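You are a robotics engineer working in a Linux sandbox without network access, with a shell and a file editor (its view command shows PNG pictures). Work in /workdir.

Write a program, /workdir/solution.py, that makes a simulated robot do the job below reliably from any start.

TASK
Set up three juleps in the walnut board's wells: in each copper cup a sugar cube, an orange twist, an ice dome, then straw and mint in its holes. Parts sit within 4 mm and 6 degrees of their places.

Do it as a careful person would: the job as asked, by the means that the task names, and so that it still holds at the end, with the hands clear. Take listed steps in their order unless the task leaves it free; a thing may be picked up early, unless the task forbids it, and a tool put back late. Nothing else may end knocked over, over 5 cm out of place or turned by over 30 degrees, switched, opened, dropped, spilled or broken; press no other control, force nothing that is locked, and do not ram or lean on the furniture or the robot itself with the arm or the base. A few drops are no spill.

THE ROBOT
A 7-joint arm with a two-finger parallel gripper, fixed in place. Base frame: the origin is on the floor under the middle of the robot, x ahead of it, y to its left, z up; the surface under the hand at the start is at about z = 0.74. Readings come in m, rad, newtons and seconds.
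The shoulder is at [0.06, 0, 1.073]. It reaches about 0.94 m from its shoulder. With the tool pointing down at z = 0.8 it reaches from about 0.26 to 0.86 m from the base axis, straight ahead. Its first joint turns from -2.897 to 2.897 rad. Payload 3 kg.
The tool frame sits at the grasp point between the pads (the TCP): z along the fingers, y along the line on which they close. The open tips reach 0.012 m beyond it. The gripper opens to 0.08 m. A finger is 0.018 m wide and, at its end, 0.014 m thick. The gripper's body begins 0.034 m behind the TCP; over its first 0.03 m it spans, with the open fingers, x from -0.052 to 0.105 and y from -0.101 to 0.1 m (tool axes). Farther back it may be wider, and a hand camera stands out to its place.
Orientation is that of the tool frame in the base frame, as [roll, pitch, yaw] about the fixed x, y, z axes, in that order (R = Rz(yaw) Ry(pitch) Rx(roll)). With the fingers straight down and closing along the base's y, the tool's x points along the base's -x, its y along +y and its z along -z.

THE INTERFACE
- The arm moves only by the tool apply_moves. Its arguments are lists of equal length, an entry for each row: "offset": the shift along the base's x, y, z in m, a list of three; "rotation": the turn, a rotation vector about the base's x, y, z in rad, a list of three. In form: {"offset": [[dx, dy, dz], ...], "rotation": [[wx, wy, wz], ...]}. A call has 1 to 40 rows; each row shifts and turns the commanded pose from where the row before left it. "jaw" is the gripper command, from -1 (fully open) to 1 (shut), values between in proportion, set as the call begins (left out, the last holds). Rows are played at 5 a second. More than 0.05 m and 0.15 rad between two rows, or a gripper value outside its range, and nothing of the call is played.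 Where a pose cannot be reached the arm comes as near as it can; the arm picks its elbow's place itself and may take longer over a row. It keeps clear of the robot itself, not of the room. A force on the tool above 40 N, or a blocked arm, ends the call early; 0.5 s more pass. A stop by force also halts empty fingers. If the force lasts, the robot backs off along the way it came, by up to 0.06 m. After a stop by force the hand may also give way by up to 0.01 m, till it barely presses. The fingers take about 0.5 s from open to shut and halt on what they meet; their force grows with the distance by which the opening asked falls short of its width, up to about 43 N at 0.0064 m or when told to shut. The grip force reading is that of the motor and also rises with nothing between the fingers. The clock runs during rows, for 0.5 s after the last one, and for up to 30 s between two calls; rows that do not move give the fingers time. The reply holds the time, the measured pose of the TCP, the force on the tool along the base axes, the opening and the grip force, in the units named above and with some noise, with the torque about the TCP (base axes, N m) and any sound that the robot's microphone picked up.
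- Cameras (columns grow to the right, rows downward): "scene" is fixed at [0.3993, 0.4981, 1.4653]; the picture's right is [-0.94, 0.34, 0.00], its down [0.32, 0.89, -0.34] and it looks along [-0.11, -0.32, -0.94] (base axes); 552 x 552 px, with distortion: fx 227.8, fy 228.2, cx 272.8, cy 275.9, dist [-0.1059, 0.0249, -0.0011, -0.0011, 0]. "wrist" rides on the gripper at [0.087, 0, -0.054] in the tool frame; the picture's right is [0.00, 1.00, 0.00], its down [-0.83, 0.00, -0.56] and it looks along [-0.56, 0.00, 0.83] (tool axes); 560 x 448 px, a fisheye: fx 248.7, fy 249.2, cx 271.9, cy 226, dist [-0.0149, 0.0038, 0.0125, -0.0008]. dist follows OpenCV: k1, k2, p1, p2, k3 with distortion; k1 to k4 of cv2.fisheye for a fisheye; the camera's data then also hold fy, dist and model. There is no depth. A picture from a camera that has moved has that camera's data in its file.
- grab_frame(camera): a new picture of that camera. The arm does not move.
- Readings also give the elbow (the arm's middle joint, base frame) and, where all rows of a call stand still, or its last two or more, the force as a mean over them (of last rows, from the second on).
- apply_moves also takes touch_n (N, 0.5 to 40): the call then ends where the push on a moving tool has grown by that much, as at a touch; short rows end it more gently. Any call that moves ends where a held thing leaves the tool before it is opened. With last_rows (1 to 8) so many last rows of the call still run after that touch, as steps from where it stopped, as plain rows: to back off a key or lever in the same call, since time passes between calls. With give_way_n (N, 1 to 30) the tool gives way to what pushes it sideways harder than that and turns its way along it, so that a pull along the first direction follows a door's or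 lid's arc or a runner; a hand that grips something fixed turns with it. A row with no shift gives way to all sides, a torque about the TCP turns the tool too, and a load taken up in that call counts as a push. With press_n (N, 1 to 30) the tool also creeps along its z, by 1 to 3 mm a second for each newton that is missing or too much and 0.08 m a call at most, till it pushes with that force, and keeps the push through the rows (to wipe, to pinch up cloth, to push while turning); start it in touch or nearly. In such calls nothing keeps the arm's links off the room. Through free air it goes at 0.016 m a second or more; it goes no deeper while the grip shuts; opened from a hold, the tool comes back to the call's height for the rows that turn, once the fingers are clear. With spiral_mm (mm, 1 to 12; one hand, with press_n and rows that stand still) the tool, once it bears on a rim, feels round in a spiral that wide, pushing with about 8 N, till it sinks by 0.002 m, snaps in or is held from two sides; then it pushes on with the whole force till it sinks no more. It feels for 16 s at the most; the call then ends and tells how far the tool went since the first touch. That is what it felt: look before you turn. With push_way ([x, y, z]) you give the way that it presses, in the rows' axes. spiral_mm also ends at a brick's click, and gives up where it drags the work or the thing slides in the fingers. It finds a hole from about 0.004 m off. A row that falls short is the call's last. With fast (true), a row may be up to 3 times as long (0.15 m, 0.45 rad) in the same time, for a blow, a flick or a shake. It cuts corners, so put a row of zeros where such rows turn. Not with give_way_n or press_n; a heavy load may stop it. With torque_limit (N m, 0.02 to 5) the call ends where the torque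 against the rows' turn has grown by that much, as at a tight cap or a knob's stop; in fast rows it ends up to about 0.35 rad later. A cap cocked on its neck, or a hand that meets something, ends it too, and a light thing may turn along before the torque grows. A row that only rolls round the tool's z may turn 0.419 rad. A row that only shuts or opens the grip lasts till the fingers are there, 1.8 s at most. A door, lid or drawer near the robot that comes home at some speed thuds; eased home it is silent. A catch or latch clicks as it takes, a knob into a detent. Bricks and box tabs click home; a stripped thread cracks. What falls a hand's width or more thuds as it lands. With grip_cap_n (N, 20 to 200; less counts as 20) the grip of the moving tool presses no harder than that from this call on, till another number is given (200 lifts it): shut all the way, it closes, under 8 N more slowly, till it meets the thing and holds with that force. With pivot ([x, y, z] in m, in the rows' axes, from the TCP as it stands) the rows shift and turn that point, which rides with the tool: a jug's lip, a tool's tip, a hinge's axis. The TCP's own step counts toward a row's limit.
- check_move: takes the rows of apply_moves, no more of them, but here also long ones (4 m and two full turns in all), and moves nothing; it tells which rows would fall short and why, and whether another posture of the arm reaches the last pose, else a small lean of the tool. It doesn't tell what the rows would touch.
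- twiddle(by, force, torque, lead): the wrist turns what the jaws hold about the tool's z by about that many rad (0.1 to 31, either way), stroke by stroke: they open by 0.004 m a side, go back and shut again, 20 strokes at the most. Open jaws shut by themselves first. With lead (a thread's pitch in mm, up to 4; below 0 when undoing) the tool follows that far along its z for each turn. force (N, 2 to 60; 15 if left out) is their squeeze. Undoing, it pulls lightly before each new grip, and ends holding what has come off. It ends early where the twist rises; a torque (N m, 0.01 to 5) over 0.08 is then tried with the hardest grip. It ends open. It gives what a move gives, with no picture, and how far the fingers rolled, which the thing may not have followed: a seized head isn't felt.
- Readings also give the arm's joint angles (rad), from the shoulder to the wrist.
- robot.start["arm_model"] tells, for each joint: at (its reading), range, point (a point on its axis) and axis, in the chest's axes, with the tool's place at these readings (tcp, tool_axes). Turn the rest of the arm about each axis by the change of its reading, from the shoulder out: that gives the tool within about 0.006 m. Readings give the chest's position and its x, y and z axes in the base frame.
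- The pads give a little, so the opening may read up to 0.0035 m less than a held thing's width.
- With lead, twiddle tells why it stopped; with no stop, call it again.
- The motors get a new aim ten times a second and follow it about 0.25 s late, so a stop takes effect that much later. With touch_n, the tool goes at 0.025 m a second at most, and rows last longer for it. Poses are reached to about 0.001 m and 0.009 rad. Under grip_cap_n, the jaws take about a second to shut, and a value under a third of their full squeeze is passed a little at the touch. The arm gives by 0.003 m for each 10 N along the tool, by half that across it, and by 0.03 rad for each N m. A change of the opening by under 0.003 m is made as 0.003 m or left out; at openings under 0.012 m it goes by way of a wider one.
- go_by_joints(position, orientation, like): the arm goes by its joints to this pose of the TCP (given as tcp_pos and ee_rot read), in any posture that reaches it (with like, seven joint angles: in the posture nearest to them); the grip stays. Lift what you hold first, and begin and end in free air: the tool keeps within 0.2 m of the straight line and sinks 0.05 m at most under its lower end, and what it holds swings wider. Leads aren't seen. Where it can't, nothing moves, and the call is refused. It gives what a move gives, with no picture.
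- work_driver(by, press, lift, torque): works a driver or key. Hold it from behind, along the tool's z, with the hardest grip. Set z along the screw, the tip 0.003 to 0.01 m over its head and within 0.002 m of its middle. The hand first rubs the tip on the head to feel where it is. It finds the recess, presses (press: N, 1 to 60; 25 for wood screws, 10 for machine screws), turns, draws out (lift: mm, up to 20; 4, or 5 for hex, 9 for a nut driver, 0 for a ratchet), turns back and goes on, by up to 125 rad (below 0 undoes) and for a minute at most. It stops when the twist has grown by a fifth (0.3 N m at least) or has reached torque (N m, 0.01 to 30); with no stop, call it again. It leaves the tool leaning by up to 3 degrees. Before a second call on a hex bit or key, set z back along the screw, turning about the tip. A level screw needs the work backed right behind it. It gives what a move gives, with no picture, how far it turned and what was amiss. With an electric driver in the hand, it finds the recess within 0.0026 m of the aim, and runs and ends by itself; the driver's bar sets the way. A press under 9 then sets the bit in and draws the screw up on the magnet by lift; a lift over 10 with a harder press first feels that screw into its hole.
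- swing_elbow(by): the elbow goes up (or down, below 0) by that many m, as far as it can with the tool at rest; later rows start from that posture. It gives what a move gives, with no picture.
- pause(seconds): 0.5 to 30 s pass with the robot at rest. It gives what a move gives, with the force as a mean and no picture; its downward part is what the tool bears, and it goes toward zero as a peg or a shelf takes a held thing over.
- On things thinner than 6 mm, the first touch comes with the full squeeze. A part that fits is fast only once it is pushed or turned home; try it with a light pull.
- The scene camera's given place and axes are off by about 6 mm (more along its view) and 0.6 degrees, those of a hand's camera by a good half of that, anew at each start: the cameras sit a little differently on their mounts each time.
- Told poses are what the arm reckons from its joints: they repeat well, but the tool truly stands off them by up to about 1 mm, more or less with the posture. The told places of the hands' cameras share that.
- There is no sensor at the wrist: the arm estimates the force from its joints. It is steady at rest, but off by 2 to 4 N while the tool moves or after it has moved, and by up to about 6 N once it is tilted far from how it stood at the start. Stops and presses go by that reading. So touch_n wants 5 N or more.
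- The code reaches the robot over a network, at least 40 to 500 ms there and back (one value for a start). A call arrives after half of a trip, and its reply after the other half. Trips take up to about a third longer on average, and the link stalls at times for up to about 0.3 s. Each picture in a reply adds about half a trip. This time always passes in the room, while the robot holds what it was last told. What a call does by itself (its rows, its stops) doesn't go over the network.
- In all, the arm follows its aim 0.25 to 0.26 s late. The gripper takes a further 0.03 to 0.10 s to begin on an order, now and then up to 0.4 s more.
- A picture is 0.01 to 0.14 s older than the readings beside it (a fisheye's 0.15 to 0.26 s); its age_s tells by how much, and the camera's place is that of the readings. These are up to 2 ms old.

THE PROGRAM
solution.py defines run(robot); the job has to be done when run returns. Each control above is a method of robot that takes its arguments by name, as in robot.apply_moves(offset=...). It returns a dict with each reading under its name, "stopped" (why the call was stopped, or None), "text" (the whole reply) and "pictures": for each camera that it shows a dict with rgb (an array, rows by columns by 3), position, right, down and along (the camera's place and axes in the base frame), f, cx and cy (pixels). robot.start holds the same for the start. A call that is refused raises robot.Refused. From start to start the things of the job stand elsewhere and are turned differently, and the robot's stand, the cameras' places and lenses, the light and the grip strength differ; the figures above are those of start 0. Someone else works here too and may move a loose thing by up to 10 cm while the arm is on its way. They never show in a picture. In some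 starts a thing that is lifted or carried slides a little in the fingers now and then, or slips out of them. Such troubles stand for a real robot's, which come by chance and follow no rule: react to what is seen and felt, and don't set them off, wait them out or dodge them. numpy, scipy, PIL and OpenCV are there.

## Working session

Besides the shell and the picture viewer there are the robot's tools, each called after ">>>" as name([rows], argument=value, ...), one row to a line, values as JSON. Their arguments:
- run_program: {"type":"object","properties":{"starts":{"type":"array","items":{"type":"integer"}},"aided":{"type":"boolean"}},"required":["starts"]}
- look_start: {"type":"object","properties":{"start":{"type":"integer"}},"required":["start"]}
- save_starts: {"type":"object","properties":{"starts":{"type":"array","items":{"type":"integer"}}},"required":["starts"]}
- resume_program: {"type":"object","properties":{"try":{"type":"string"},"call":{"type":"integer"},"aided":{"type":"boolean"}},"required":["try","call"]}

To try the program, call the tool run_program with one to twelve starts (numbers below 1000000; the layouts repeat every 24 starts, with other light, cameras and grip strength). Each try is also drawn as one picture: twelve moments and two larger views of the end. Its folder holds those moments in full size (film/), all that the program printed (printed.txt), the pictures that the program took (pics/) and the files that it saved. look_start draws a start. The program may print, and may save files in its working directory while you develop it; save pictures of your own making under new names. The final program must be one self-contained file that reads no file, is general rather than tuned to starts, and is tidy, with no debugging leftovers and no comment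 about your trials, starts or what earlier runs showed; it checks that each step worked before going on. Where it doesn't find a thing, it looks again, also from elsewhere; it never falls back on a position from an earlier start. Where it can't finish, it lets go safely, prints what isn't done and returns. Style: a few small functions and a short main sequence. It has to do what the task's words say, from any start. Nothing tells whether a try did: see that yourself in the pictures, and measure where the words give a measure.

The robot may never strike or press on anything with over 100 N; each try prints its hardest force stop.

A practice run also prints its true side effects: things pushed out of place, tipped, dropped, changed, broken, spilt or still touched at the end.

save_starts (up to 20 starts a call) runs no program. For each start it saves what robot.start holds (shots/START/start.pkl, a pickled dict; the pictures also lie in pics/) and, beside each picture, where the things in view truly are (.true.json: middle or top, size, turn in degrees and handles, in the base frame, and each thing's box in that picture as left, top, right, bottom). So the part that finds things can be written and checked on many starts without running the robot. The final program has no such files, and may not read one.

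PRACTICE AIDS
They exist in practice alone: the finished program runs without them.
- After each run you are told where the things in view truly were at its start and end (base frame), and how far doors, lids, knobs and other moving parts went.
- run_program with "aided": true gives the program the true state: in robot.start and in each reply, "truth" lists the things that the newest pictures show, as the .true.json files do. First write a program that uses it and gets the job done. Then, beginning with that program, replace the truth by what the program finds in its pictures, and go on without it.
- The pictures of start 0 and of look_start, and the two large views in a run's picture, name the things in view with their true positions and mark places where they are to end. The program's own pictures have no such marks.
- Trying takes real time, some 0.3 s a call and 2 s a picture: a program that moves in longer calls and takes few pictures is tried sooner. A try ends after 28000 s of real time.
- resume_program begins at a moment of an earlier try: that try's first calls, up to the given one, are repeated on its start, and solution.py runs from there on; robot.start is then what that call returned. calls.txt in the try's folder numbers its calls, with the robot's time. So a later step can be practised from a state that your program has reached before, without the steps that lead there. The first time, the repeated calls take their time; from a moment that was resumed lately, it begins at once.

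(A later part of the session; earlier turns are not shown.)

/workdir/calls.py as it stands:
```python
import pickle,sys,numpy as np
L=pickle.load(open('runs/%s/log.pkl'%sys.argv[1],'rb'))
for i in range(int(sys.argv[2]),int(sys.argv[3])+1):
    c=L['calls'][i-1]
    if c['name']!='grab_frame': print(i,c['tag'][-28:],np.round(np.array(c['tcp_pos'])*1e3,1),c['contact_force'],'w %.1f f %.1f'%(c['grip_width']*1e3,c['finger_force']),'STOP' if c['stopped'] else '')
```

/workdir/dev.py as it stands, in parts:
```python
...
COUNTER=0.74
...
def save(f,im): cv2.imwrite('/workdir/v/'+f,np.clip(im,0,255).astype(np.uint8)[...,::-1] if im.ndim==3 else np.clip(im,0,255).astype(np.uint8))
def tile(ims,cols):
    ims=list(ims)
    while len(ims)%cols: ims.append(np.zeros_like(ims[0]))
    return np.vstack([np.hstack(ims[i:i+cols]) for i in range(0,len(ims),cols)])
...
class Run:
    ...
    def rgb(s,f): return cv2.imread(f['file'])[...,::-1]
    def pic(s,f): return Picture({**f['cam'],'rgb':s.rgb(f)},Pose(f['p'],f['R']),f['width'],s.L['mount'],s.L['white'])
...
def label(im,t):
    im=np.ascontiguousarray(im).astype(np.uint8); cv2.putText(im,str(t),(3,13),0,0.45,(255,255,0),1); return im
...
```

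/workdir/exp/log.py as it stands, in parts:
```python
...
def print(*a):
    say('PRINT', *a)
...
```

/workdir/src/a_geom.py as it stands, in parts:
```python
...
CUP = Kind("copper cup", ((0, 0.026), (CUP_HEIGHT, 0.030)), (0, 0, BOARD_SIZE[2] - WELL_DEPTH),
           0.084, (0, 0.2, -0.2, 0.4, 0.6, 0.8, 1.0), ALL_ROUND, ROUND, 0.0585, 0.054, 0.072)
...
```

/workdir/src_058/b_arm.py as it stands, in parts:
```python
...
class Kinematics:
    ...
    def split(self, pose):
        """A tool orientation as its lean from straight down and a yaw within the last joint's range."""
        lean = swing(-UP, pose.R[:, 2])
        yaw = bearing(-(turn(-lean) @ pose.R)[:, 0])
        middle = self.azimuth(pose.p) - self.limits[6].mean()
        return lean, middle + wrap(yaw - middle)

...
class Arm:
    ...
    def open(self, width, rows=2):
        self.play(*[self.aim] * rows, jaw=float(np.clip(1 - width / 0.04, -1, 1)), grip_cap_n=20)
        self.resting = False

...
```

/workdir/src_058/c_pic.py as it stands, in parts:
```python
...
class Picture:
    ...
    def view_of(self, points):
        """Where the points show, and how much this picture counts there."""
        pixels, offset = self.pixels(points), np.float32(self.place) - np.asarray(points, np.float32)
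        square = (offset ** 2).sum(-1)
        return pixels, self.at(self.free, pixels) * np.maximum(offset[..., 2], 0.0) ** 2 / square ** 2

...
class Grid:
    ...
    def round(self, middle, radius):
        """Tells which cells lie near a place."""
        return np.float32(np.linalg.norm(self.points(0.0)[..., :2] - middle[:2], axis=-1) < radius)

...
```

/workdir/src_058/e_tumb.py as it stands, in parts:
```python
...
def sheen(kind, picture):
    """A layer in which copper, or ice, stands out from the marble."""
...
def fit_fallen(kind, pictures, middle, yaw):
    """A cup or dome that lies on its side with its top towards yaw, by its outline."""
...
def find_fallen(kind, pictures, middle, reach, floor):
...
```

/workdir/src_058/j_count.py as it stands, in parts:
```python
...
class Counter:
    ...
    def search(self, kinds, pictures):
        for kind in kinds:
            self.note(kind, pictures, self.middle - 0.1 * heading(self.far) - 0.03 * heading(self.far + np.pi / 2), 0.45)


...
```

```bash
cd /workdir && cat dev.py; cat exp/log.py; ls runs | tail -30
```

```text
import glob,pickle,time,sys
exec(''.join(open(f).read() for f in sorted(glob.glob('/workdir/src/*.py'))))
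COUNTER=0.74
def loadset(s,mount=None):
    d=pickle.load(open(f'/workdir/data/s{s}.pkl','rb'))
    if mount is None:
        try: mount=pickle.load(open('/workdir/data/mounts.pkl','rb'))[s]
        except Exception: mount=np.zeros(6)
    white=white_of([v['pic'] for v in d['views']])
    P=[Picture(v['pic'],Pose(v['p'],v['R']),v['width'],mount,white) for v in d['views']]
    return P,d
def truth(d,name): return [t for t in d['truth'] if name in t['name']]
def save(f,im): cv2.imwrite('/workdir/v/'+f,np.clip(im,0,255).astype(np.uint8)[...,::-1] if im.ndim==3 else np.clip(im,0,255).astype(np.uint8))
def tile(ims,cols):
    ims=list(ims)
    while len(ims)%cols: ims.append(np.zeros_like(ims[0]))
    return np.vstack([np.hstack(ims[i:i+cols]) for i in range(0,len(ims),cols)])
np.set_printoptions(linewidth=170,suppress=True,precision=2)
class Run:
    def __init__(s,name):
        s.dir=glob.glob(f'/workdir/runs/{name}*')[0] if '_' not in name else '/workdir/runs/'+name
        s.L=pickle.load(open(s.dir+'/log.pkl','rb')); s.F=s.L['frames']
        names=sorted(glob.glob(s.dir+'/pics/*_wrist.png'),key=lambda n:int(n.split('/')[-1].split('_')[0]))[1:]
        for f,n in zip(s.F,names): f['file']=n
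    def rgb(s,f): return cv2.imread(f['file'])[...,::-1]
    def pic(s,f): return Picture({**f['cam'],'rgb':s.rgb(f)},Pose(f['p'],f['R']),f['width'],s.L['mount'],s.L['white'])
    def sel(s,tag=None,kind=None,well=None): return [f for f in s.F if (tag is None or f['tag']==tag) and (kind is None or f['step'] and kind in f['step'][0]) and (well is None or f['step'] and f['step'][1]==well)]
def label(im,t):
    im=np.ascontiguousarray(im).astype(np.uint8); cv2.putText(im,str(t),(3,13),0,0.45,(255,255,0),1); return im
NM={'cup':CUP,'cube':CUBE,'twist':TWIST,'dome':DOME,'straw':STRAW,'mint':MINT,'board':BOARD}
def true_part(t):
    k=next((k for n,k in NM.items() if n in t['name'] and 'block' not in t['name']),None)
    if k is None: return None
    return Part(k,np.array(t['centre'])-UP*(k.outline[-1][0]/2 if k.outline else 0.011),np.radians(t['yaw']))
def relief_of(r):
    rel=Relief.__new__(Relief); rel.grid=Grid(r.L['middle'],0.8,0.002); rel.fixed=r.L['fixed']; return rel
import os
def scene(s):
    f=f'/workdir/data/scene{s}.pkl'
    if os.path.exists(f): d=pickle.load(open(f,'rb'))
    else:
        r=Run(sorted(os.path.basename(os.path.dirname(x)) for x in glob.glob(f'/workdir/runs/*_start{s}/log.pkl'))[-1])
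        P=[r.pic(f) for f in r.F if not f['step']][-31:]; o,n=r.L['middle'],r.L['far']; mid=o-0.1*heading(n)-0.03*heading(n+np.pi/2)
        parts=[(k.name,f.pose.p,f.pose.R) for k in KINDS for f in find(k,P,mid,0.45)[:3]]
        d=dict(o=o,n=n,parts=parts,points=surfaces(P),plain=plain_marble(P,o),start=r.L['start']); pickle.dump(d,open(f,'wb'))
    parts=[]
    for name,p,R in d['parts']:
        q=Part([k for k in KINDS if k.name==name][0],p); q.pose=Pose(p,R); parts.append(q)
    return d,parts
ALL=[72,73,74,3,100,101,102,103,104,105,106,107,108,109,110,111,16,17,18,19,20,21,22,23]
def sweep_of(s):
    d,parts=scene(s); r=Run(os.path.basename(d['run'])); r.L['mount']=d['mount']
    return [r.pic(f) for f in r.F if f['tag']=='survey'][-31:]
def ortho(P,mid,far,reach,cell,z=COUNTER+0.01):
    n=int(reach/cell); v,u=np.mgrid[-n:n,-n:n]*cell
    pts=np.float32(at_height(mid,z)+u[...,None]*heading(far-np.pi/2)-v[...,None]*heading(far))
    tot=w=0
    for p in P:
        px,wt=p.view_of(pts); wt=(wt/20)**6
        tot=tot+p.at(np.float32(p.rgb),px)*wt[...,None]; w=w+wt
    return tot/(w[...,None]+1e-20)


# ---------------------------------------------------------------- development log
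import pickle, sys, traceback, time
np.set_printoptions(linewidth=200, suppress=True, precision=1)
LOG = dict(frames=[], events=[], calls=[], tag=[], truth={})
_out = open('log.txt', 'w')
def say(*a):
    _print('%4d %6.1f' % (len(LOG['calls']), LOG['calls'][-1]['time_s'] if LOG['calls'] else 0), *a, file=_out, flush=True)
_print = print
def print(*a):
    say('PRINT', *a)
NAMES = {'copper cup': 'cup', 'sugar cube': 'cube', 'orange twist': 'twist', 'ice dome': 'dome', 'straw': 'straw', 'mint stalk': 'mint', 'walnut board': 'board'}
def true_of(part, at=None):
    at = part.middle if at is None else at
    T = [t for t in LOG.get('T', []) if NAMES[part.kind.name] in t['name'] and 'block' not in t['name']]
    return min(T, key=lambda t: np.linalg.norm(t['centre'] - at), default=None)
def versus(part):
    t = true_of(part)
    if t is None: return 'no truth'
    return 'true-est %s yaw %.0f tilt %d' % ((t['centre'] - part.middle) * 1e3, np.degrees(wrap(np.radians(t['yaw']) - part.yaw, 2 * np.pi / part.kind.turns)), t['tilt'])
class Spy:
    def __init__(s, robot): s.r = robot; s.start = robot.start; s.Refused = robot.Refused
    def __getattr__(s, name):
        f = getattr(s.r, name)
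        def call(**k):
            r = f(**k)
            LOG['calls'].append({**{q: r.get(q) for q in ('time_s', 'tcp_pos', 'ee_rot', 'contact_force', 'grip_width', 'finger_force', 'stopped', 'joint angles', 'sound')}, 'name': name, 'tag': '/'.join(LOG['tag'])})
            if r.get('time_s') is None: LOG['calls'][-1]['time_s'] = LOG['calls'][-2]['time_s']
            if name == 'grab_frame': LOG['T'] = r.get('truth', [])
            if r.get('stopped'): say('STOP', '/'.join(LOG['tag']), r['stopped'][:150], r.get('contact_force'), r.get('tcp_pos'))
            if name not in ('grab_frame', 'apply_moves'): say('CALL', name, r['text'][:100].replace('\n', ' '))
            elif 'short' in r['text']: say('SHORT', '/'.join(LOG['tag']), r['text'][:160].replace('\n', ' '))
            if r.get('sound'): say('SOUND', r['sound'])
            return r
        return call
def traced(name, after=None, owner=None):
    f = getattr(owner, name) if owner else globals()[name]
    def g(*a, **k):
        LOG['tag'].append(name)
        try: r = f(*a, **k)
        finally: LOG['tag'].pop()
        if after: after(r, *a, **k)
        return r
    setattr(owner, name, g) if owner else globals().__setitem__(name, g)
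def _frame(r, hand):
    rec = dict(call=len(LOG['calls']), p=hand.pose.p, R=hand.pose.R, width=hand.width, tag='/'.join(LOG['tag']), truth=LOG['T'], step=LOG.get('step'),
               load=hand.load and hand.load.kind.name, held=hand.load and tuple(hand.held), cam={k: v for k, v in r[0].items() if k != 'rgb'})
    LOG['frames'].append(rec); LOG['mount'], LOG['white'] = hand.mount, hand.white
    if hand.load:
        q = Part(hand.load.kind, [0, 0, 0]); q.pose = hand.pose @ hand.held; t = true_of(q)
        if t: say('   held', rec['tag'], 'off', (t['centre'] - q.middle) @ hand.pose.R * 1e3, 'tilt %d/%.0f' % (t['tilt'], np.degrees(np.arccos(min(q.way[2], 1)))), 'yaw %.0f' % np.degrees(wrap(np.radians(t['yaw']) - q.yaw, 2 * np.pi / q.kind.turns)), 'w %.1f f %.1f' % (hand.width * 1e3, hand.squeeze), 'level', turn_vector(q.pose.R @ turn(-q.yaw * UP))[:2] * 1e3 if q.way[2] > 0.99 else '')
def _inspect(r, counter, kind, well):
    seat = counter.place(kind, well); q = Part(kind, seat.p, bearing(seat.R[:, 0]))
    say('   inspect', kind.name, well, 'TRUE vs seat:', versus(q), '| seen', r and ('foot %s mid %s yaw %.1f tilt %.1f q %.2f' % ((r.foot - seat.p) @ seat.R * 1e3, (r.middle - q.middle) @ seat.R * 1e3, np.degrees(wrap(r.yaw - q.yaw, 2 * np.pi / kind.turns)), np.degrees(np.arccos(r.way[2])), r.quality)))
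    LOG['events'].append(('inspect', len(LOG['frames']), kind.name, well, tuple(seat), true_of(q)))
def _survey(c, hand):
    say('survey mount', hand.mount * 1e3, [(NAMES[k.name], sum(p.kind is k for p in c.loose)) for k in KINDS[1:]], 'board %.0f' % np.degrees(wrap(c.board.yaw - c.far + np.pi / 2)))
    LOG['counter'] = c
traced('frame', _frame, Hand)
traced('survey', _survey)
traced('inspect', _inspect)
traced('look_closely', lambda r, c, part, *a: say('   close', versus(part)))
traced('plan', lambda r, c, part, *a, **k: len(a) > 2 or say('   plan', part.middle * 1e3, '%.1f' % r[0], '' if r[1] is None else 'tilt %.2f' % np.arccos(-r[1].R[2, 2])), Counter)
traced('look_about', lambda r, c, kinds, spot: say('   about', [p.middle * 1e3 for p in c.loose if p.kind in kinds]), Counter)
traced('still_shows', lambda r, *a: r or say('   NOT THERE'))
traced('fit_held_cup', lambda r, pic, pose: say('   fit_cup q %.2f' % r.quality, 'moved', (r.foot - pose.p) @ pic.tool.R * 1e3, versus(r)))
def _level(r, h, axes): say('   level', (h.pose.R[:, 2] - axes[:, 2]) * 1e3, (told_axes(LOG['frames'][-1]['cam']).T @ tool_from_camera(h.sights)[0])[:, 2] * 1e3 - axes[:, 2] * 1e3)
traced('level', _level, Hand)
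traced('settle', lambda r, h, goal, *a: say('   settle', (goal.p - (h.pose @ h.held).p)[:2] * 1e3), Hand)
traced('pinch_lightly', lambda r, h, *a: say('   pinch', r, h.width, h.squeeze), Hand)
traced('grip', None, Hand)
traced('fit_held', lambda r, pic, kind, pose: say('   fit_held q %.2f' % r.quality, 'moved', (r.foot - pose.p) @ pic.tool.R * 1e3, versus(r)))
traced('choose', lambda r, c, o, part: say('   choose', part.middle * 1e3, '%.1f' % r[0], r[1] and r[1].inverse()(CROWN * UP) * 1e3), Counter)
traced('lay_out', lambda r, *a: say('   laid out'))
for _n in ('take', 'fetch', 'set_cup', 'set_dome', 'drop_in', 'thread_in', 'stand_up', 'recover', 'measure_load', 'put_back', 'reseat', 'set_down', 'set_upright'): traced(_n)
_fit = fit
def fit(counter, kind, well, least=0.0):
    LOG['step'] = (kind.name, well); say('FIT', 'again' if least else '', kind.name, well); return _fit(counter, kind, well, least)
_run = run
def run(robot):
    t = time.time()
    try: _run(Spy(robot))
    except Exception: say(traceback.format_exc()); _print('CRASH')
    say('END real %.0f' % (time.time() - t))
    c = LOG.pop('counter', None)
    if c: LOG.update(middle=c.middle, far=c.far, fixed=c.hand.relief.fixed, counter_map=c.hand.relief.counter, seats={(k.name, w): tuple(c.seat(k, w)) for k in KINDS[1:] for w in range(3) if c.host(k, w)})
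    LOG['sights'] = c and c.hand.sights
    LOG['start'] = {k: v for k, v in robot.start.items() if k != 'pictures'}
    pickle.dump(LOG, open('log.pkl', 'wb'))
traced('fit_well', lambda r, pic, seat: say('   well', ((r.p - seat.p) @ pic.tool.R * 1e3)[:2]))
traced('edge_in', lambda r, *a: r or say('   CAUGHT'))
traced('feel_in', lambda r, *a: r or say('   CAUGHT'))

def _contents(r, c, well, pictures):
    fl = c.floor(well)
    for p in r:
        pl = c.place(p.kind, well)
        say('   see', p.kind.name, 'q %.2f' % p.quality, versus(p), 'err', (p.foot - pl.p) @ pl.R[:, :2] * 1e3, '%.1f' % np.degrees(wrap(p.yaw - bearing(pl.R[:, 0]), 2 * np.pi / p.kind.turns)), 'lens', fl.inverse()(pictures[-1].place) * 1e3)
    LOG['events'].append(('see', len(LOG['frames']), len(pictures), tuple(fl), [(p.kind.name, tuple(p.pose), p.quality) for p in r], [t for t in LOG['T'] if apart(t['centre'], fl.p) < 0.03]))
traced('contents', _contents, Counter)
def _poke(r, hand, axes, floor, s, e):
    X = lambda z: '-' if z is None else '%.1f,%.1f' % (z.real * 1e3, z.imag * 1e3)
    say('   poke', X(s), X(e), 'did', X(r[0]), X(r[1]))
    LOG['events'].append(('poke', len(LOG['frames']), s, e, r, tuple(floor)))
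traced('learn', lambda r, n, *a: say('   learn %.1f,%.1f +-%.1f' % (n.offsets.mean().real * 1e3, n.offsets.mean().imag * 1e3, n.offsets.std() * 1e3)), Nudger)
traced('unwind', lambda r, h, *a: say('   UNWIND'), Hand)
traced('poke', _poke)
traced('poker', lambda r, pl, stalk, seat: say('   poker', stalk.middle * 1e3, '%.1f' % r[0]), Planner)
traced('nudge')
traced('rake', lambda r, c, stalk: say('   RAKED', stalk.middle * 1e3))
traced('raking', lambda r, pl, stalk: say('   raking', stalk.middle * 1e3, '%.1f' % r[0], r[1] and (r[1][-1] - r[1][0]) * 1e3), Planner)
traced('follow_board', lambda r, c: say('   board', versus(c.board)), Counter)
traced('dome_offset', lambda r, *a: say('   dome off', r[:2] * 1e3))
traced('slide_of', lambda r, *a: abs(r) > 0.0008 and say('   slide %.1f' % (r * 1e3)))
traced('pinch_leaves', lambda r, h, *a: say('   leaves', r, '%.1f %.1f' % (h.width * 1e3, h.squeeze)), Hand)
traced('search', lambda r, c, kinds, *a: len(kinds) > 1 or say('   searched', [(p.middle * 1e3, round(p.way[2], 2), round(p.quality, 2)) for p in c.loose if p.kind in kinds]), Counter)
058_start108
058_start142
058_start21
058_start75
059_start144
059_start145
059_start146
059_start147
059_start148
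059_start149
059_start150
059_start151
059_start152
059_start153
059_start154
059_start155
060_start144
060_start145
060_start147
060_start148
060_start150
060_start154
061_start144
061_start145
061_start147
061_start149
061_start150
061_start152
061_start153
061_start154
```

```bash
cd /workdir && cat src/e_tumb.py; sed -n 1,230p src/e_find.py; cat > t180.py <<'E'
from dev import *
r=Run('059_start152')
F=[f for f in r.F if 135<=f['call']<=200]
save('a.png',tile([label(cv2.resize(r.rgb(f),(420,336)),'%d %s'%(f['call'],f['tag'])) for f in F[:12]],4))
E
python3 t180.py
```

```text
# ------------------------------------------------------------------ finding a cup or dome that has been dropped

def sheen(kind, picture):
    """A layer in which copper, or ice, stands out from the marble."""
    if kind is CUP:
        layer = 1.7 * ramp(picture.red, 0.0, 0.3) * ramp(picture.light, -2.4, -0.8)
    else:
        layer = 1.5 * ramp(picture.blue - picture.red, -0.1, 0.25)
    return cv2.morphologyEx(layer, cv2.MORPH_CLOSE, np.ones((7, 7)))


def mottle(picture):
    """Marks the pale specks on bluish ground that crushed ice has."""
    warm, light = (cv2.GaussianBlur(layer, (0, 0), 1) - cv2.GaussianBlur(layer, (0, 0), 3)
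                   for layer in (picture.red - picture.blue, picture.light))
    return cv2.GaussianBlur(np.clip(1000 * warm * light, -1, 1), (0, 0), 4)


def stands_out(picture, layer, points, band):
    """How clearly the outline of a body shows in a layer, within a band of pixels, and the share of it that is in view."""
    hull = cv2.convexHull(picture.pixels(points))[:, 0]
    hull = np.vstack([hull, hull[:1]])
    run = np.r_[0, np.cumsum(np.linalg.norm(np.diff(hull, axis=0), axis=1))]
    rim = np.transpose([np.interp(np.linspace(0, run[-1], 64), run, axis) for axis in hull.T])
    spots = rim + unit(np.gradient(rim, axis=0))[:, ::-1] * [band, -band] * np.linspace(-1, 1, 8)[:, None, None]
    shades, free = picture.at(layer, spots), picture.at(picture.free, spots).min(0)
    return (free * np.tanh(3 * (shades[:4] - shades[4:]).mean(0))).mean(), free.mean()


def fit_fallen(kind, pictures, middle, yaw):
    """A cup or dome that lies on its side with its top towards yaw, by its outline."""
    layers, body = [sheen(kind, picture) for picture in pictures], skin(kind, 0.008) * [0.975, 0.975, 1]
    length, rise = kind.outline[-1][0], slope_of(kind)

    def lying(f):
        way = unit(heading(f[3]) + f[4] * UP)
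        return Part(kind, f[:3] - way * length / 2, f[3] - kind.sides[0], way)

    def vagueness(f, band):
        seen, free = np.sum([stands_out(*view, lying(f).pose(body), band) for view in zip(pictures, layers)], 0)
        return (f[4] - rise) ** 2 - seen / max(free, 1.5)

    f = np.r_[middle, yaw, rise]
    for band in (10, 4):
        simplex = f + band * np.vstack([np.zeros(5), np.diag([0.001, 0.001, 0.001, 0.02, 0.02])])
        f = minimize(vagueness, f, (band,), "Nelder-Mead", options={"initial_simplex": simplex, "maxfev": 200}).x
    part = lying(f)
    axis = part.pose(np.outer(np.linspace(0.015, 0.06, 9), UP))
    speckled = kind is DOME and np.median(blend(pictures, map(mottle, pictures), axis)) > 0.05
    part.quality = 0.2 * speckled - vagueness(f, 4) if speckled or kind is CUP else 0.0
    return part


def find_fallen(kind, pictures, middle, reach, floor):
    grid, half, z = Grid(middle, reach + 0.05, 0.004), kind.outline[-1][0] / 2, floor + 0.028
    image, found = blend(pictures, (sheen(kind, picture) for picture in pictures), grid.points(z)), []
    for spot in grid.peaks(grid.ring(image, 0.0, 0.028) - grid.ring(image, 0.045, 0.06), 0.2, 0.04, z, most=int(30 * reach) + 2):
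        near = grid.round(spot, 0.025)
        _, spot, yaw = grid.best(lambda yaw: grid.box(image, yaw, half, 0.026) - grid.box(image, yaw, half + 0.012, 0.038) + near,
                                 np.radians(np.arange(0, 180, 6)), z)
        views = sorted(pictures, key=lambda picture: -picture.view_of(spot[None])[1][0])[:4]
        found += [fit_fallen(kind, views, spot, ahead) for ahead in (yaw, yaw + np.pi)]
    return [part for part in found if 0.02 < part.middle[2] - COUNTER < 0.06]


def find_dropped(kind, pictures, middle, reach):
    """Cups or domes that stand on top of something, and then those that lie on their sides."""
    finder, floors = find_cups if kind is CUP else find_domes, COUNTER + np.array([0.0, BOARD_SIZE[2], 0.012, 0.034])
    return (sure([part for floor in floors for part in finder(pictures, middle, reach, floor)], 0.8)
            + sure([part for floor in floors[:2] for part in find_fallen(kind, pictures, middle, reach, floor)], 0.75))


# ------------------------------------------------------------------ finding things by their edges

def steepest(profiles, span):
    """Where each profile rises most steeply, and by how much per metre."""
    slope = ndimage.gaussian_filter1d(profiles, 1.5, order=1, mode="nearest") / (span[1] - span[0])
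    rows, best = np.arange(len(slope)), np.clip(slope.argmax(1), 1, len(span) - 2)
    before, top, after = slope[rows, best - 1], slope[rows, best], slope[rows, best + 1]
    shift = np.clip(0.5 * (before - after) / np.minimum(before - 2 * top + after, -1e-9), -1, 1)
    return span[best] + shift * (span[1] - span[0]), top


def fit_outline(pictures, outline, guess, slack, reaches=(0.005, 0.0025), shows=None, shade=lambda p: p.gray):
    """Fits an outline's figures to dark-to-bright edges; tells the share of the outline that was met.

    outline(figures) gives level edges as points, each with the direction to its brighter side.
    """
    figures = guess = np.array(guess, float)
    slack = np.array(slack)
    for reach in reaches:
        points, normals = outline(figures)
        span, marks = np.linspace(-reach, reach, 21), []
        for picture in pictures:
            pixels, weight = picture.view_of(points[:, None] + span[:, None] * normals[:, None])
            offset, rise = steepest(picture.at(shade(picture), pixels), span)
            weight = weight.min(1) * (shows(picture, points, normals) if shows else 1.0)
            marks += [np.c_[np.arange(len(points)), np.tile(picture.place, (len(points), 1)),
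                            points + offset[:, None] * normals, weight, rise][weight > 0]]
        marks = np.vstack(marks)
        if len(marks) < 12:
            return guess, 0.0
        index, lens, spot, clear = marks[:, 0].astype(int), marks[:, 1:4], marks[:, 4:7], ramp(marks[:, 8], 4, 20)
        weight = marks[:, 7] / marks[:, 7].max()

        def gaps(figures):
            points, normals = (part[index] for part in outline(figures))
            met = lens + (spot - lens) * ((points[:, 2] - lens[:, 2]) / (spot[:, 2] - lens[:, 2]))[:, None]
            return ((met - points) * normals).sum(1) / 0.0005

        def misfit(figures):
            gap = gaps(figures)
            return np.r_[np.sqrt(weight * clear) * gap / (1 + gap ** 2) ** 0.35, (figures - guess) / slack]

        figures = least_squares(misfit, figures, x_scale=slack, max_nfev=30).x
    return figures, np.average(clear * (np.abs(gaps(figures)) < 2), weights=weight)


def rectangle(half_length, half_width, step):
    """Points round a rectangle, short of its corners, with their outward directions."""
    points, normals = [], []
    for side in (-1, 1):
        for t in np.linspace(-0.75, 0.75, max(int(1.5 * half_length / step), 5)):
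            points.append([t * half_length, side * half_width, 0.0])
            normals.append([0.0, side, 0.0])
        for t in np.linspace(-0.75, 0.75, max(int(1.5 * half_width / step), 5)):
            points.append([side * half_length, t * half_width, 0.0])
            normals.append([side, 0.0, 0.0])
    return np.array(points), np.array(normals)


def far_side(picture, points, normals):
    """Tells which edges of a top face stand free against what lies behind them."""
    return ((points - picture.place) * normals).sum(1) > 0.0


def fit_board(pictures, middle, yaw):
    points, normals = rectangle(*BOARD_SIZE[:2], 0.004)
    sides, ways = len(points), circle(36)
    points = np.vstack([points] + [ways * WELL_RADIUS + [k * WELL_PITCH, 0, 0] for k in (-1, 0, 1)])
    normals = np.vstack([normals, ways, ways, ways])
    well = np.arange(len(points)) >= sides

    def outline(f):
        grown = points + normals * np.where(well, f[4], f[3])[:, None]
        return grown @ turn(f[2] * UP).T + [f[0], f[1], COUNTER + BOARD_SIZE[2]], normals @ turn(f[2] * UP).T

    f, share = fit_outline(pictures, outline, [*middle[:2], yaw, 0, 0], [0.01, 0.01, 0.1, 1e-4, 1e-4],
                           (0.008, 0.004, 0.0025), lambda *edge: far_side(*edge) | well)
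    return Part(BOARD, at_height(f, COUNTER), f[2], quality=share)


def find_boards(pictures, middle, reach):
    grid, (length, width, height) = Grid(middle, reach + BOARD_SIZE[0], 0.003), BOARD_SIZE
    walnut = blend(pictures, (ramp(p.red, 0.07, 0.15) * ramp(p.light, -0.15, -0.35) * ramp(p.blue, -0.42, -0.28)
                              for p in pictures), grid.points(COUNTER + height))
    score, middle, yaw = grid.best(
        lambda yaw: 3 * grid.box(walnut, yaw, length, width) - 2 * grid.box(walnut, yaw, length + 0.01, width + 0.01),
        np.radians(np.arange(0, 180, 2)), COUNTER)
    return sure([fit_board(pictures, middle, yaw)] if score > 0.6 else [], 0.35)


def sure(parts, least):
    """The parts that were seen well enough, the best first, each once."""
    kept = []
    for part in sorted(parts, key=lambda part: -part.quality):
        if part.quality >= least and all(np.linalg.norm(part.middle - other.middle) > 0.008 for other in kept):
            kept.append(part)
    return kept


def fit_cup(pictures, rim):
    ways = circle(48)
    f, share = fit_outline(pictures, lambda f: (f[:3] + ways * f[3], ways), [*rim, CUP_MOUTH],
                           [0.01, 0.01, 0.002, 0.0003])
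    foot = f[:3] - CUP_HEIGHT * UP
    return Part(CUP, at_height(foot, COUNTER) if foot[2] < COUNTER + 0.003 else foot, quality=share)


def find_cups(pictures, middle, reach, floor=COUNTER):
    grid = Grid(middle, reach + 0.035, 0.002)
    inside = blend(pictures, (ramp(p.light, -0.7, -1.4) * ramp(p.red - p.blue, 0.0, 0.2) for p in pictures),
                   grid.points(floor + CUP_HEIGHT))
    score = grid.ring(inside, 0.019, 0.026) - grid.ring(inside, 0.030, 0.035)
    return sure([fit_cup(pictures, rim) for rim in grid.peaks(score, 0.3, 0.03, floor + CUP_HEIGHT)], 0.5)


def fit_near_arc(picture, middle, radius, reach, shade):
    """The middle of a level circle whose side towards the camera shows, and the share of that side that was met."""
    ways = circle(72)
    ways = ways[ways @ unit(at_height(picture.place - middle, 0.0)) > 0.35]
    f, share = fit_outline([picture], lambda f: (at_height(f, middle[2]) + ways * f[2], ways), [*middle[:2], radius],
                           [0.01, 0.01, 0.0001], (reach, 0.004, 0.0025), shade=shade)
    return at_height(f, middle[2]), share


def fit_held_cup(picture, pose):
    """The cup that hangs from the fingers about at this pose, measured by the edge of its foot against marble."""
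    edge, share = fit_near_arc(picture, pose(0.0025 * UP), CUP_FOOT, 0.014, lambda p: 0.5 * ramp(p.red - p.blue, 0.45, 0.05))
    return hung(CUP, pose, edge - 0.0025 * pose.R[:, 2], pose(CUP.grip * UP), share)


def fit_well(picture, seat):
    """The seat in a well, measured by the edge of its mouth if that shows clearly."""
    mouth, share = fit_near_arc(picture, seat(WELL_DEPTH * UP), WELL_RADIUS, 0.005, lambda p: 0.5 * p.light)
    return Pose(mouth - WELL_DEPTH * UP, seat.R) if share > 0.6 else seat


def hung(kind, pose, foot, upper, quality=1.0):
    """A part turned from a pose, no more than it takes to have its axis run from foot through upper."""
    part = Part(kind, foot, quality=quality)
    part.pose = Pose(foot, turn(swing(pose.R[:, 2], upper - foot)) @ pose.R)
    return part


def fit_dome(pictures, middle, yaw, slack=(0.005, 0.005, 0.002, 0.3, 0.0003)):
    ways, side = np.tile(circle(20), (2, 1)), np.repeat([-1.0, 1.0], 20)
    slope = np.outer(0.45 * side * ways[:, 0], UP)

    def outline(f):
        points = np.outer(side * HOLE_OFFSET, [1, 0, 0]) + (ways - slope) * f[4]
        return points @ turn(f[3] * UP).T + f[:3], ways @ turn(f[3] * UP).T

    f, share = fit_outline(pictures, outline, [*middle, yaw, HOLE_RADIUS], slack, (0.003, 0.002))
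    return Part(DOME, f[:3] - HOLE_HEIGHT * UP, f[3], quality=share)


def dome_offset(picture, dome):
    """How far from its known place one picture shows a dome, if it shows it clearly."""
    seen = fit_dome([picture], dome.pose(HOLE_HEIGHT * UP), dome.yaw, (0.005, 0.005, 1e-5, 0.01, 1e-4))
    return at_height(seen.foot - dome.foot, 0.0) * (seen.quality > 0.5)


def find_domes(pictures, middle, reach, floor=COUNTER + FLOOR):
    grid, z = Grid(middle, reach + 0.022, 0.0012), floor + HOLE_HEIGHT
    gray, cool = cv2.split(blend(pictures, (np.dstack([p.gray, p.blue - p.red]) for p in pictures), grid.points(z)))
    around = grid.ring(gray, 0.006, 0.009)
    score = (1 - grid.ring(gray, 0.0, 0.0035) / (around + 0.05)) * ramp(around, 0.35, 0.6)
    holes = grid.peaks(score * ramp(grid.ring(cool, 0.006, 0.009), 0.02, 0.1), 0.15, 0.006, z)
    return sure([fit_dome(pictures, (a + b) / 2, bearing(b - a)) for i, a in enumerate(holes) for b in holes[:i]
                 if abs(apart(a, b) - 2 * HOLE_OFFSET) < 0.004], 0.7)


def fit_cube(pictures, top):
    grid, half = Grid(top, 0.02, 0.0005), CUBE_SIDE / 2
    gray, near = blend(pictures, (p.gray for p in pictures), grid.points(top[2])), grid.round(top, 0.005)
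    _, top, yaw = grid.best(lambda yaw: grid.box(gray, yaw, half, half) - grid.box(gray, yaw, 0.01, 0.01) + near,
                            np.radians(np.arange(0, 90, 5)), top[2])
    points, normals = rectangle(half, half, 0.001)

    def outline(f):
        return (points + normals * f[4]) @ turn(f[3] * UP).T + f[:3], -normals @ turn(f[3] * UP).T

    f, share = fit_outline(pictures, outline, [*top, yaw, 0.0], [0.003, 0.003, 0.0005, 0.2, 0.0003], (0.002, 0.0015),
                           lambda picture, points, normals: np.where(far_side(picture, points, -normals), 1.0, 0.3))
    return Part(CUBE, f[:3] - CUBE_SIDE * UP, f[3], quality=share)


def find_cubes(pictures, middle, reach, floor=COUNTER + FLOOR):
    grid = Grid(middle, reach + 0.017, 0.0012)
    white = blend(pictures, (np.minimum(p.gray, 1.1) * ramp(p.red - p.blue, 0.3, 0.15) for p in pictures),
                  grid.points(floor + CUBE_SIDE))
    score = grid.ring(white, 0.0, 0.006) - grid.ring(white, 0.012, 0.017)
    return sure([fit_cube(pictures, top) for top in grid.peaks(score, 0.25, 0.008, floor + CUBE_SIDE)], 0.72)


def peel(picture):
    return ramp(picture.red, 0.15, 0.4) * ramp(picture.blue, -0.15, -0.5)


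def fit_twist(pictures, top):
    """A twist by the two turns of its peel. They look the same from either end."""
    grid = Grid(top, 0.022, 0.0005)
    orange = blend(pictures, (peel(p) * np.minimum(p.gray / 0.5, 1.2) for p in pictures), grid.points(top[2]))
    near = grid.round(top, 0.006)

    def bands(x, y):
        return (abs(y) < 0.0075) & (abs(abs(x + 0.21 * y) - 0.005) < 0.0042)

    def beside(x, y):
        return (abs(y) < 0.011) & (abs(x + 0.21 * y) < 0.013) & ~bands(x, y)

    score, top, yaw = grid.best(
        lambda yaw: grid.mean(orange, bands, 0.015, yaw) - grid.mean(orange, beside, 0.019, yaw) + near,
        np.radians(np.arange(0, 180, 2)), top[2])
    return Part(TWIST, top - TWIST_TOP * UP, yaw, quality=score - 1)


def find_twists(pictures, middle, reach, floor=COUNTER + FLOOR):
    grid = Grid(middle, reach + 0.018, 0.0012)
    orange = blend(pictures, map(peel, pictures), grid.points(floor + TWIST_TOP))
    score = grid.ring(orange, 0.0, 0.007) - 1.5 * grid.ring(orange, 0.014, 0.018)
    return sure([fit_twist(pictures, top) for top in grid.peaks(score, 0.5, 0.008, floor + TWIST_TOP)], 0.45)
```

View /workdir/v/a.png

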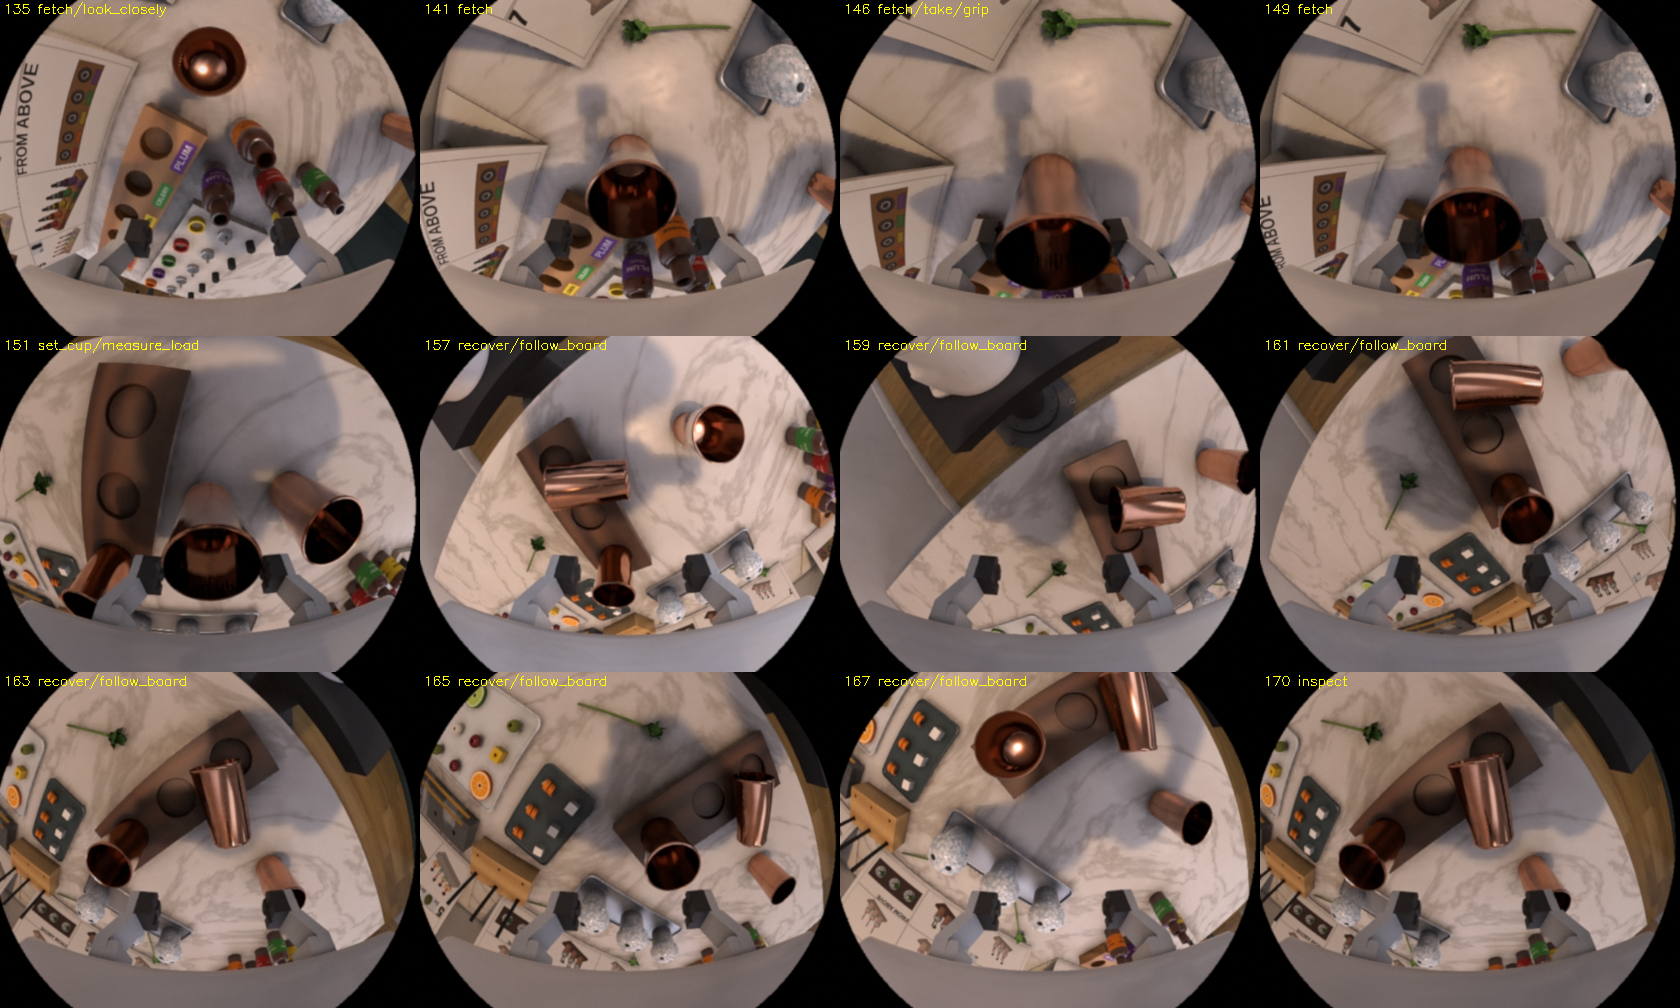

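```bash
cd /workdir && python3 calls.py 059_start152 143 153 | cut -c1-200; cat > t181.py <<'E'
from dev import *
import re
n=0
for d in sorted(glob.glob('runs/0[2-6]*_start*/log.txt')):
    step=None; prev=None
    for l in open(d):
        w=l.split()
        if len(w)>2 and w[2]=='FIT': step=' '.join(w[3:])
        m=re.search(r'held (\S+) off \[(.*?)\] tilt (\d+)/(\d+).* w (\S+) f (\S+)',l)
        if m and step and ('cup' in step or 'dome' in step):
            v=np.array([float(x) for x in m.group(2).split()])
            if m.group(1)=='fetch': n+=1
            if 3.5<np.linalg.norm(v)<40 and prev!=step: print(d[5:-8],step,w[0],m.group(1),v,m.group(3),m.group(4),m.group(5),m.group(6)); prev=step
print(n)
E
python3 t181.py
cat > t182.py <<'E'
from dev import *
r=Run('059_start152')
for lo,hi in ((175,183),(188,260)):
    P=[r.pic(f) for f in r.F if lo<=f['call']<=hi]
    print(len(P),[f['call'] for f in r.F if lo<=f['call']<=hi][:5])
    mid=np.array([0.349,0.006,0])
    for fl in COUNTER+np.array([0,0.022]):
        print([(p.middle*1e3,p.way,round(p.quality,2)) for p in find_fallen(CUP,P,mid,0.17,fl)])
    views=sorted(P,key=lambda p:-p.view_of(np.array([[0.349,0.006,0.79]]))[1][0])[:4]
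    for yaw in np.radians([0,45,90,135,180,225,270,315]):
        p=fit_fallen(CUP,views,np.array([0.349,0.006,0.789]),yaw); print(yaw,p.middle*1e3,p.way,p.quality)
    save('a%d.png'%lo,tile([np.clip(sheen(CUP,p)*150,0,255)[...,None]*np.ones(3) for p in views[:3]]+[p.rgb for p in views[:3]],3))
E
python3 t182.py
```

```text
143 fetch/take/grip [743.6 337.7 824.2] [-1.0, 1.7, 0.3] w 58.1 f 20.1 
144 fetch/take/grip [743.6 337.7 824.2] [-1.0, 1.7, 0.3] w 58.1 f 20.1 
145 fetch/take/grip/frame [743.6 337.7 824.2] [-1.0, 1.7, 0.4] w 58.1 f 20.6 
147 fetch [743.7 337.9 854.6] [0.4, 0.7, -0.9] w 57.6 f 19.4 
148 fetch/frame [743.7 337.9 854.5] [0.5, 0.7, -1.0] w 57.6 f 19.8 
150 set_cup/measure_load [431.7 111.6 859.3] [0.7, -1.3, 1.9] w 57.6 f 19.7 
152 set_cup [426.9  16.7 864.5] [-0.6, -0.5, 0.1] w 52.6 f 0.1 STOP
153 recover [426.9  16.7 864.5] [-0.6, -0.7, 0.3] w 71.6 f 0.1 
043_start101 copper cup 2 163 fetch [-1.4  0.3  9.3] 0 0 59.2 17.8
043_start101 copper cup 1 820 fetch [-1.3 -0.1  9.1] 0 0 58.8 18.3
043_start106 ice dome 0 769 set_in [ 4.6  0.2 -0.8] 11 0 55.9 20.0
047_start132 copper cup 0 219 set_cup/feel_in [ 0.1  1.1 -4.6] 3 0 57.2 19.9
048_start104 copper cup 1 552 put_back/thread_in/feel_in [ -2.    0.5 -19.6] 2 0 6.7 1.0
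048_start110 copper cup 1 892 put_back/thread_in/measure_load [-6.4 -0.5 -9.6] 5 0 6.8 1.1
048_start137 copper cup 1 526 put_back/thread_in/measure_load [  3.2  -0.  -12.4] 2 0 6.8 1.5
048_start143 copper cup 1 1210 put_back/thread_in/measure_load [ -3.5  -0.3 -10.9] 4 0 6.8 1.0
049_start104 copper cup 1 216 nudge [ 3.3 -0.2 -2. ] 67 62 29.4 16.4
049_start110 copper cup 1 246 nudge [-2.2 -1.6  4.8] 39 42 29.2 11.0
051_start119 copper cup 2 135 set_cup/feel_in [-0.3 -0.4 -3.9] 7 0 57.6 17.8
051_start119 ice dome 2 1547 set_dome [ 1.1 -0.1  7.6] 2 0 55.7 20.4
054_start73 copper cup 2 174 rake/lay_out/fetch [ 0.2 -3.5 -0.4] 83 83 27.3 13.1
055_start119 ice dome 2 1652 set_dome [3.3 0.3 5.7] 1 0 55.7 20.5
058_start142 ice dome 1 478 set_dome [0.6 0.  8.4] 0 0 55.9 20.4
059_start152 copper cup 1 149 fetch [-6.5 -0.2 19.9] 0 0 57.6 19.8
569
4 [177, 179, 181, 183]
[(array([384.76,  53.89, 786.57]), array([ 0.59,  0.8 , -0.08]), np.float64(0.57)), (array([386.13,  53.83, 789.73]), array([-0.53, -0.84,  0.07]), np.float64(0.66)), (array([ 184.29, -141.35,  768.65]), array([-0.99, -0.16,  0.05]), np.float64(0.27)), (array([ 584.48, -207.91,  771.81]), array([-0.17,  0.98, -0.11]), np.float64(0.44)), (array([ 584.06, -202.54,  773.01]), array([ 0.18, -0.98,  0.07]), np.float64(0.5)), (array([142.01, 248.19, 777.79]), array([-0.29,  0.96,  0.05]), np.float64(0.12)), (array([130.62, 263.58, 763.09]), array([ 0.24, -0.97,  0.03]), np.float64(0.13))]
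[(array([384.69,  53.69, 787.33]), array([ 0.6 ,  0.8 , -0.05]), np.float64(0.57)), (array([386.11,  54.06, 789.07]), array([-0.54, -0.84,  0.06]), np.float64(0.66)), (array([ 130.72, -132.03,  793.95]), array([ 1.  , -0.  ,  0.08]), np.float64(0.21)), (array([ 130.72, -137.34,  785.35]), array([-1.  ,  0.01,  0.03]), np.float64(0.23)), (array([ 191.19, -126.34,  781.08]), array([1.  , 0.05, 0.04]), np.float64(0.31)), (array([ 183.05, -140.11,  763.14]), array([-0.99,  0.1 ,  0.06]), np.float64(0.3)), (array([471.6 ,   5.54, 784.75]), array([ 0.19,  0.98, -0.  ]), np.float64(0.23)), (array([156.87, 236.5 , 795.91]), array([ 0.24, -0.97,  0.02]), np.float64(0.13))]
0.0 [343.5   14.38 764.29] [ 0.99 -0.16 -0.01] 0.32826322735041746
0.7853981633974483 [359.28  22.38 783.65] [0.68 0.73 0.01] 0.2493865479254622
1.5707963267948966 [373.05   7.16 791.04] [0.12 0.99 0.02] 0.17015734029576313
2.356194490192345 [340.43   4.93 747.47] [-0.96  0.25  0.06] 0.44091735202252796
3.141592653589793 [346.78  14.62 769.58] [-0.97  0.24  0.03] 0.3089021280837041
3.9269908169872414 [358.2   21.4  790.78] [-0.64 -0.77  0.01] 0.28205701591423243
4.71238898038469 [373.01   6.18 794.62] [-0.11 -0.99  0.04] 0.17601666174564232
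5.497787143782138 [345.05  14.74 767.32] [ 0.99 -0.14 -0.02] 0.32424951650463
34 [190, 192, 194, 198, 200]
[(array([418.69, 195.5 , 775.66]), array([-0.18,  0.98,  0.04]), np.float64(0.25)), (array([413.97, 212.17, 776.74]), array([ 0.15, -0.99,  0.04]), np.float64(0.23)), (array([385.19,  55.24, 779.23]), array([ 0.6 ,  0.8 , -0.02]), np.float64(0.51)), (array([386.14,  53.11, 788.68]), array([-0.54, -0.84,  0.04]), np.float64(0.56)), (array([121.54, 230.29, 764.2 ]), array([-0.99, -0.07,  0.14]), np.float64(0.33))]
[(array([385.12,  55.05, 778.89]), array([ 0.6 ,  0.8 , -0.01]), np.float64(0.51)), (array([386.04,  52.96, 788.53]), array([-0.54, -0.84,  0.05]), np.float64(0.56)), (array([133.05, 255.48, 767.33]), array([ 0.06, -0.98,  0.17]), np.float64(0.32)), (array([230.02, 112.22, 787.59]), array([-0.1 ,  1.  ,  0.03]), np.float64(0.2)), (array([228.05, 121.4 , 793.83]), array([-0.12, -0.99,  0.08]), np.float64(0.23)), (array([224.18, -33.64, 777.61]), array([-0.1 , -0.99,  0.08]), np.float64(0.17))]
0.0 [341.65   8.47 768.86] [ 0.99 -0.09  0.09] 0.3792540856103468
0.7853981633974483 [348.34  20.72 789.65] [ 0.76  0.65 -0.03] 0.24622300290978671
1.5707963267948966 [343.2   17.26 765.91] [-0.47  0.88 -0.02] 0.24427722746116393
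2.356194490192345 [343.54   6.04 807.  ] [-0.72  0.7   0.05] 0.22453482221342544
3.141592653589793 [341.27   6.17 756.04] [-0.97  0.25  0.07] 0.4152823837046571
3.9269908169872414 [349.54  21.47 796.02] [-0.72 -0.69  0.08] 0.30997190533655317
4.71238898038469 [339.93  20.27 767.07] [ 0.46 -0.88  0.12] 0.26967039894683065
5.497787143782138 [341.8   17.18 798.07] [ 0.51 -0.85  0.08] 0.22071732164384414
```

```bash
cd /workdir && python3 t179.py | cut -c1-190; cat t178.py
```

```text
120
m 1.7 152 [ 0.75  0.66 -0.03] [ 1. -0.  0.] max 9 True ax -1.2->-2.3 28.3/4 27.4/4! 26.8/9 26.8/8 26.8/8 26.8/8 26.8/8
m 2.6 150 [-0.76 -0.65 -0.09] [0. 0. 1.] max 27 True ax -0.3->-1.1 26.4/27! 26.2/27 26.2/26 26.2/27 26.2/26
m 2.6 144 [ 0.54 -0.78  0.32] [-6.  1.  7.] max 26 True ax -0.7->-0.6 25.4/26! 25.4/26 25.4/26 25.4/25 25.4/26
m 3.5 145 [-0.68 -0.55 -0.48] [-6.  2.  8.] max 27 None ax -0.2->-3.0 28.1/2 24.4/27!
m 3.5 152 [ 0.83 -0.55 -0.09] [ 4. -0.  6.] max 10 True ax -1.1->-1.2 28.3/4 27.6/4! 27.0/9 27.0/9 27.0/9 27.0/10 27.0/9
m 3.6 153 [-0.74  0.54 -0.39] [-5.  1.  7.] max 19 True ax -1.1->-0.7 26.5/19! 26.4/18 26.4/19 26.4/18 26.4/18
m 4.4 153 [-0.75 -0.66  0.03] [ 1. -0.  0.] max 19 True ax -0.8->-0.6 26.7/19! 26.5/19 26.5/19 26.5/19 26.5/19
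m 4.5 144 [ 0.61 -0.79 -0.  ] [-7.  0.  6.] max 25 None ax -0.9->-0.5 24.8/25!
m 4.8 147 [ 0.8   0.59 -0.09] [ 1. -0.  1.] max 23 None ax -2.5->-133.3 28.0/0 24.6/23!
m 5.0 150 [ 0.66 -0.66 -0.37] [-0.  0. 11.] max 28 True ax -0.3->-1.0 28.3/3 25.7/28! 25.2/27 25.2/26 25.2/27 25.2/27
m 5.1 144 [ 0.78 -0.62 -0.09] [-1.  0. 11.] max 23 None ax -0.5->-0.6 25.7/23!
m 5.1 144 [ 0.47  0.69 -0.55] [ 0. -2. 11.] max 26 True ax -0.4->-1.0 27.8/2 25.1/25! 25.1/25 25.1/26 25.1/25 25.1/25
m 5.9 152 [0.53 0.83 0.16] [-9.  0.  1.] max 30 None ax -2.3->nan 26.4/0 26.4/0 21.9/30!
m 6.1 153 [-0.82 -0.47 -0.32] [-6. -1.  7.] max 19 True ax -0.9->-1.2 26.7/19! 26.7/19 26.7/19 26.7/19 26.7/19
m 7.2 153 [-0.56 -0.83 -0.01] [10.  0.  1.] max 18 None ax -0.8->-0.2 26.3/0 23.4/18
m 7.9 144 [-0.36 -0.67 -0.65] [ 1. -0. 10.] max 26 True ax -1.0->-0.2 28.1/2 25.4/25! 25.4/26 25.4/26 25.4/25 25.4/25
m 7.9 145 [-0.75 -0.67 -0.03] [6. 0. 1.] max 28 None ax -1.5->-0.2 27.4/0 26.4/0 25.7/1 22.4/28
m 8.2 150 [ 0.8  -0.58 -0.15] [-1. -1. 10.] max 26 True ax -1.0->-0.0 28.3/2 25.4/26! 25.4/26 25.4/26 25.4/26 25.4/26
m 8.3 145 [-0.74 -0.65  0.13] [ 5. -1.  1.] max 26 None ax 1.3->-1.5 25.1/26!
m 8.3 154 [ 0.79 -0.61 -0.03] [-4. -0.  7.] max 22 True ax -0.2->-0.4 26.2/21! 26.2/21 26.0/21 26.0/22 26.0/21
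m 8.4 154 [ 0.7  -0.72  0.02] [-8.  0.  1.] max 21 True ax -0.2->-0.1 27.5/0 24.9/21! 24.9/21 24.9/21 24.9/21 24.9/21
m 8.4 147 [-0.37 -0.66 -0.65] [-0. -1. 10.] max 21 None ax -0.7->-2.5 25.2/21!
m 9.8 154 [ 0.69 -0.68  0.24] [-9. -0.  1.] max 23 True ax -0.0->-0.6 27.5/0 26.8/1 24.4/23! 24.4/23 24.4/22 24.4/23 24.4/22
m 10.8 149 [ 0.82  0.48 -0.32] [-0. -0.  9.] max 25 None ax -2.5->-4.8 29.1/0 24.2/25!
m 11.2 154 [ 0.8  -0.59 -0.03] [-5. -1.  6.] max 21 None ax -0.4->-0.5 26.0/21!
m 11.7 149 [-0.84 -0.53  0.08] [4. 1. 6.] max 24 None ax -0.5->-2.5 24.6/24!
-3 0.7 7 bite 0 miss 0
0.7 2 9 bite 0 miss 0
2 3 10 bite 2 miss 0
3 4.5 23 bite 4 miss 2
4.5 6 17 bite 5 miss 3
6 9 27 bite 9 miss 4
9 99 27 bite 4 miss 3
from dev import *
for s in ALL:
    d,parts=scene(s); rel=Relief(d['points'],d['plain'],parts,d['o'],heading(d['n'])); K=Kinematics(d['start']); pl=Planner(K,rel)
    rest=[p for p in parts if p.kind in (BOARD,MINT)]
    out=[]
    for st in parts:
        if st.kind is MINT and st.way[2]<0.9:
            o=crown_grasps(st); row=[]
            for ps in (parts,rest):
                P=pl.among([p for p in ps if p is not st])
                row.append('/'.join('%.1f'%P.best([(p,c) for p,c in o if abs(p.R[:,1]@st.way)<lim],MINT.opening)[0] for lim in (0.2,0.35,0.55,1.1)))
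            if float(row[0].split('/')[0])>1.5: out.append(' '.join(row))
    print(s%24,' | '.join(out),flush=True)
```

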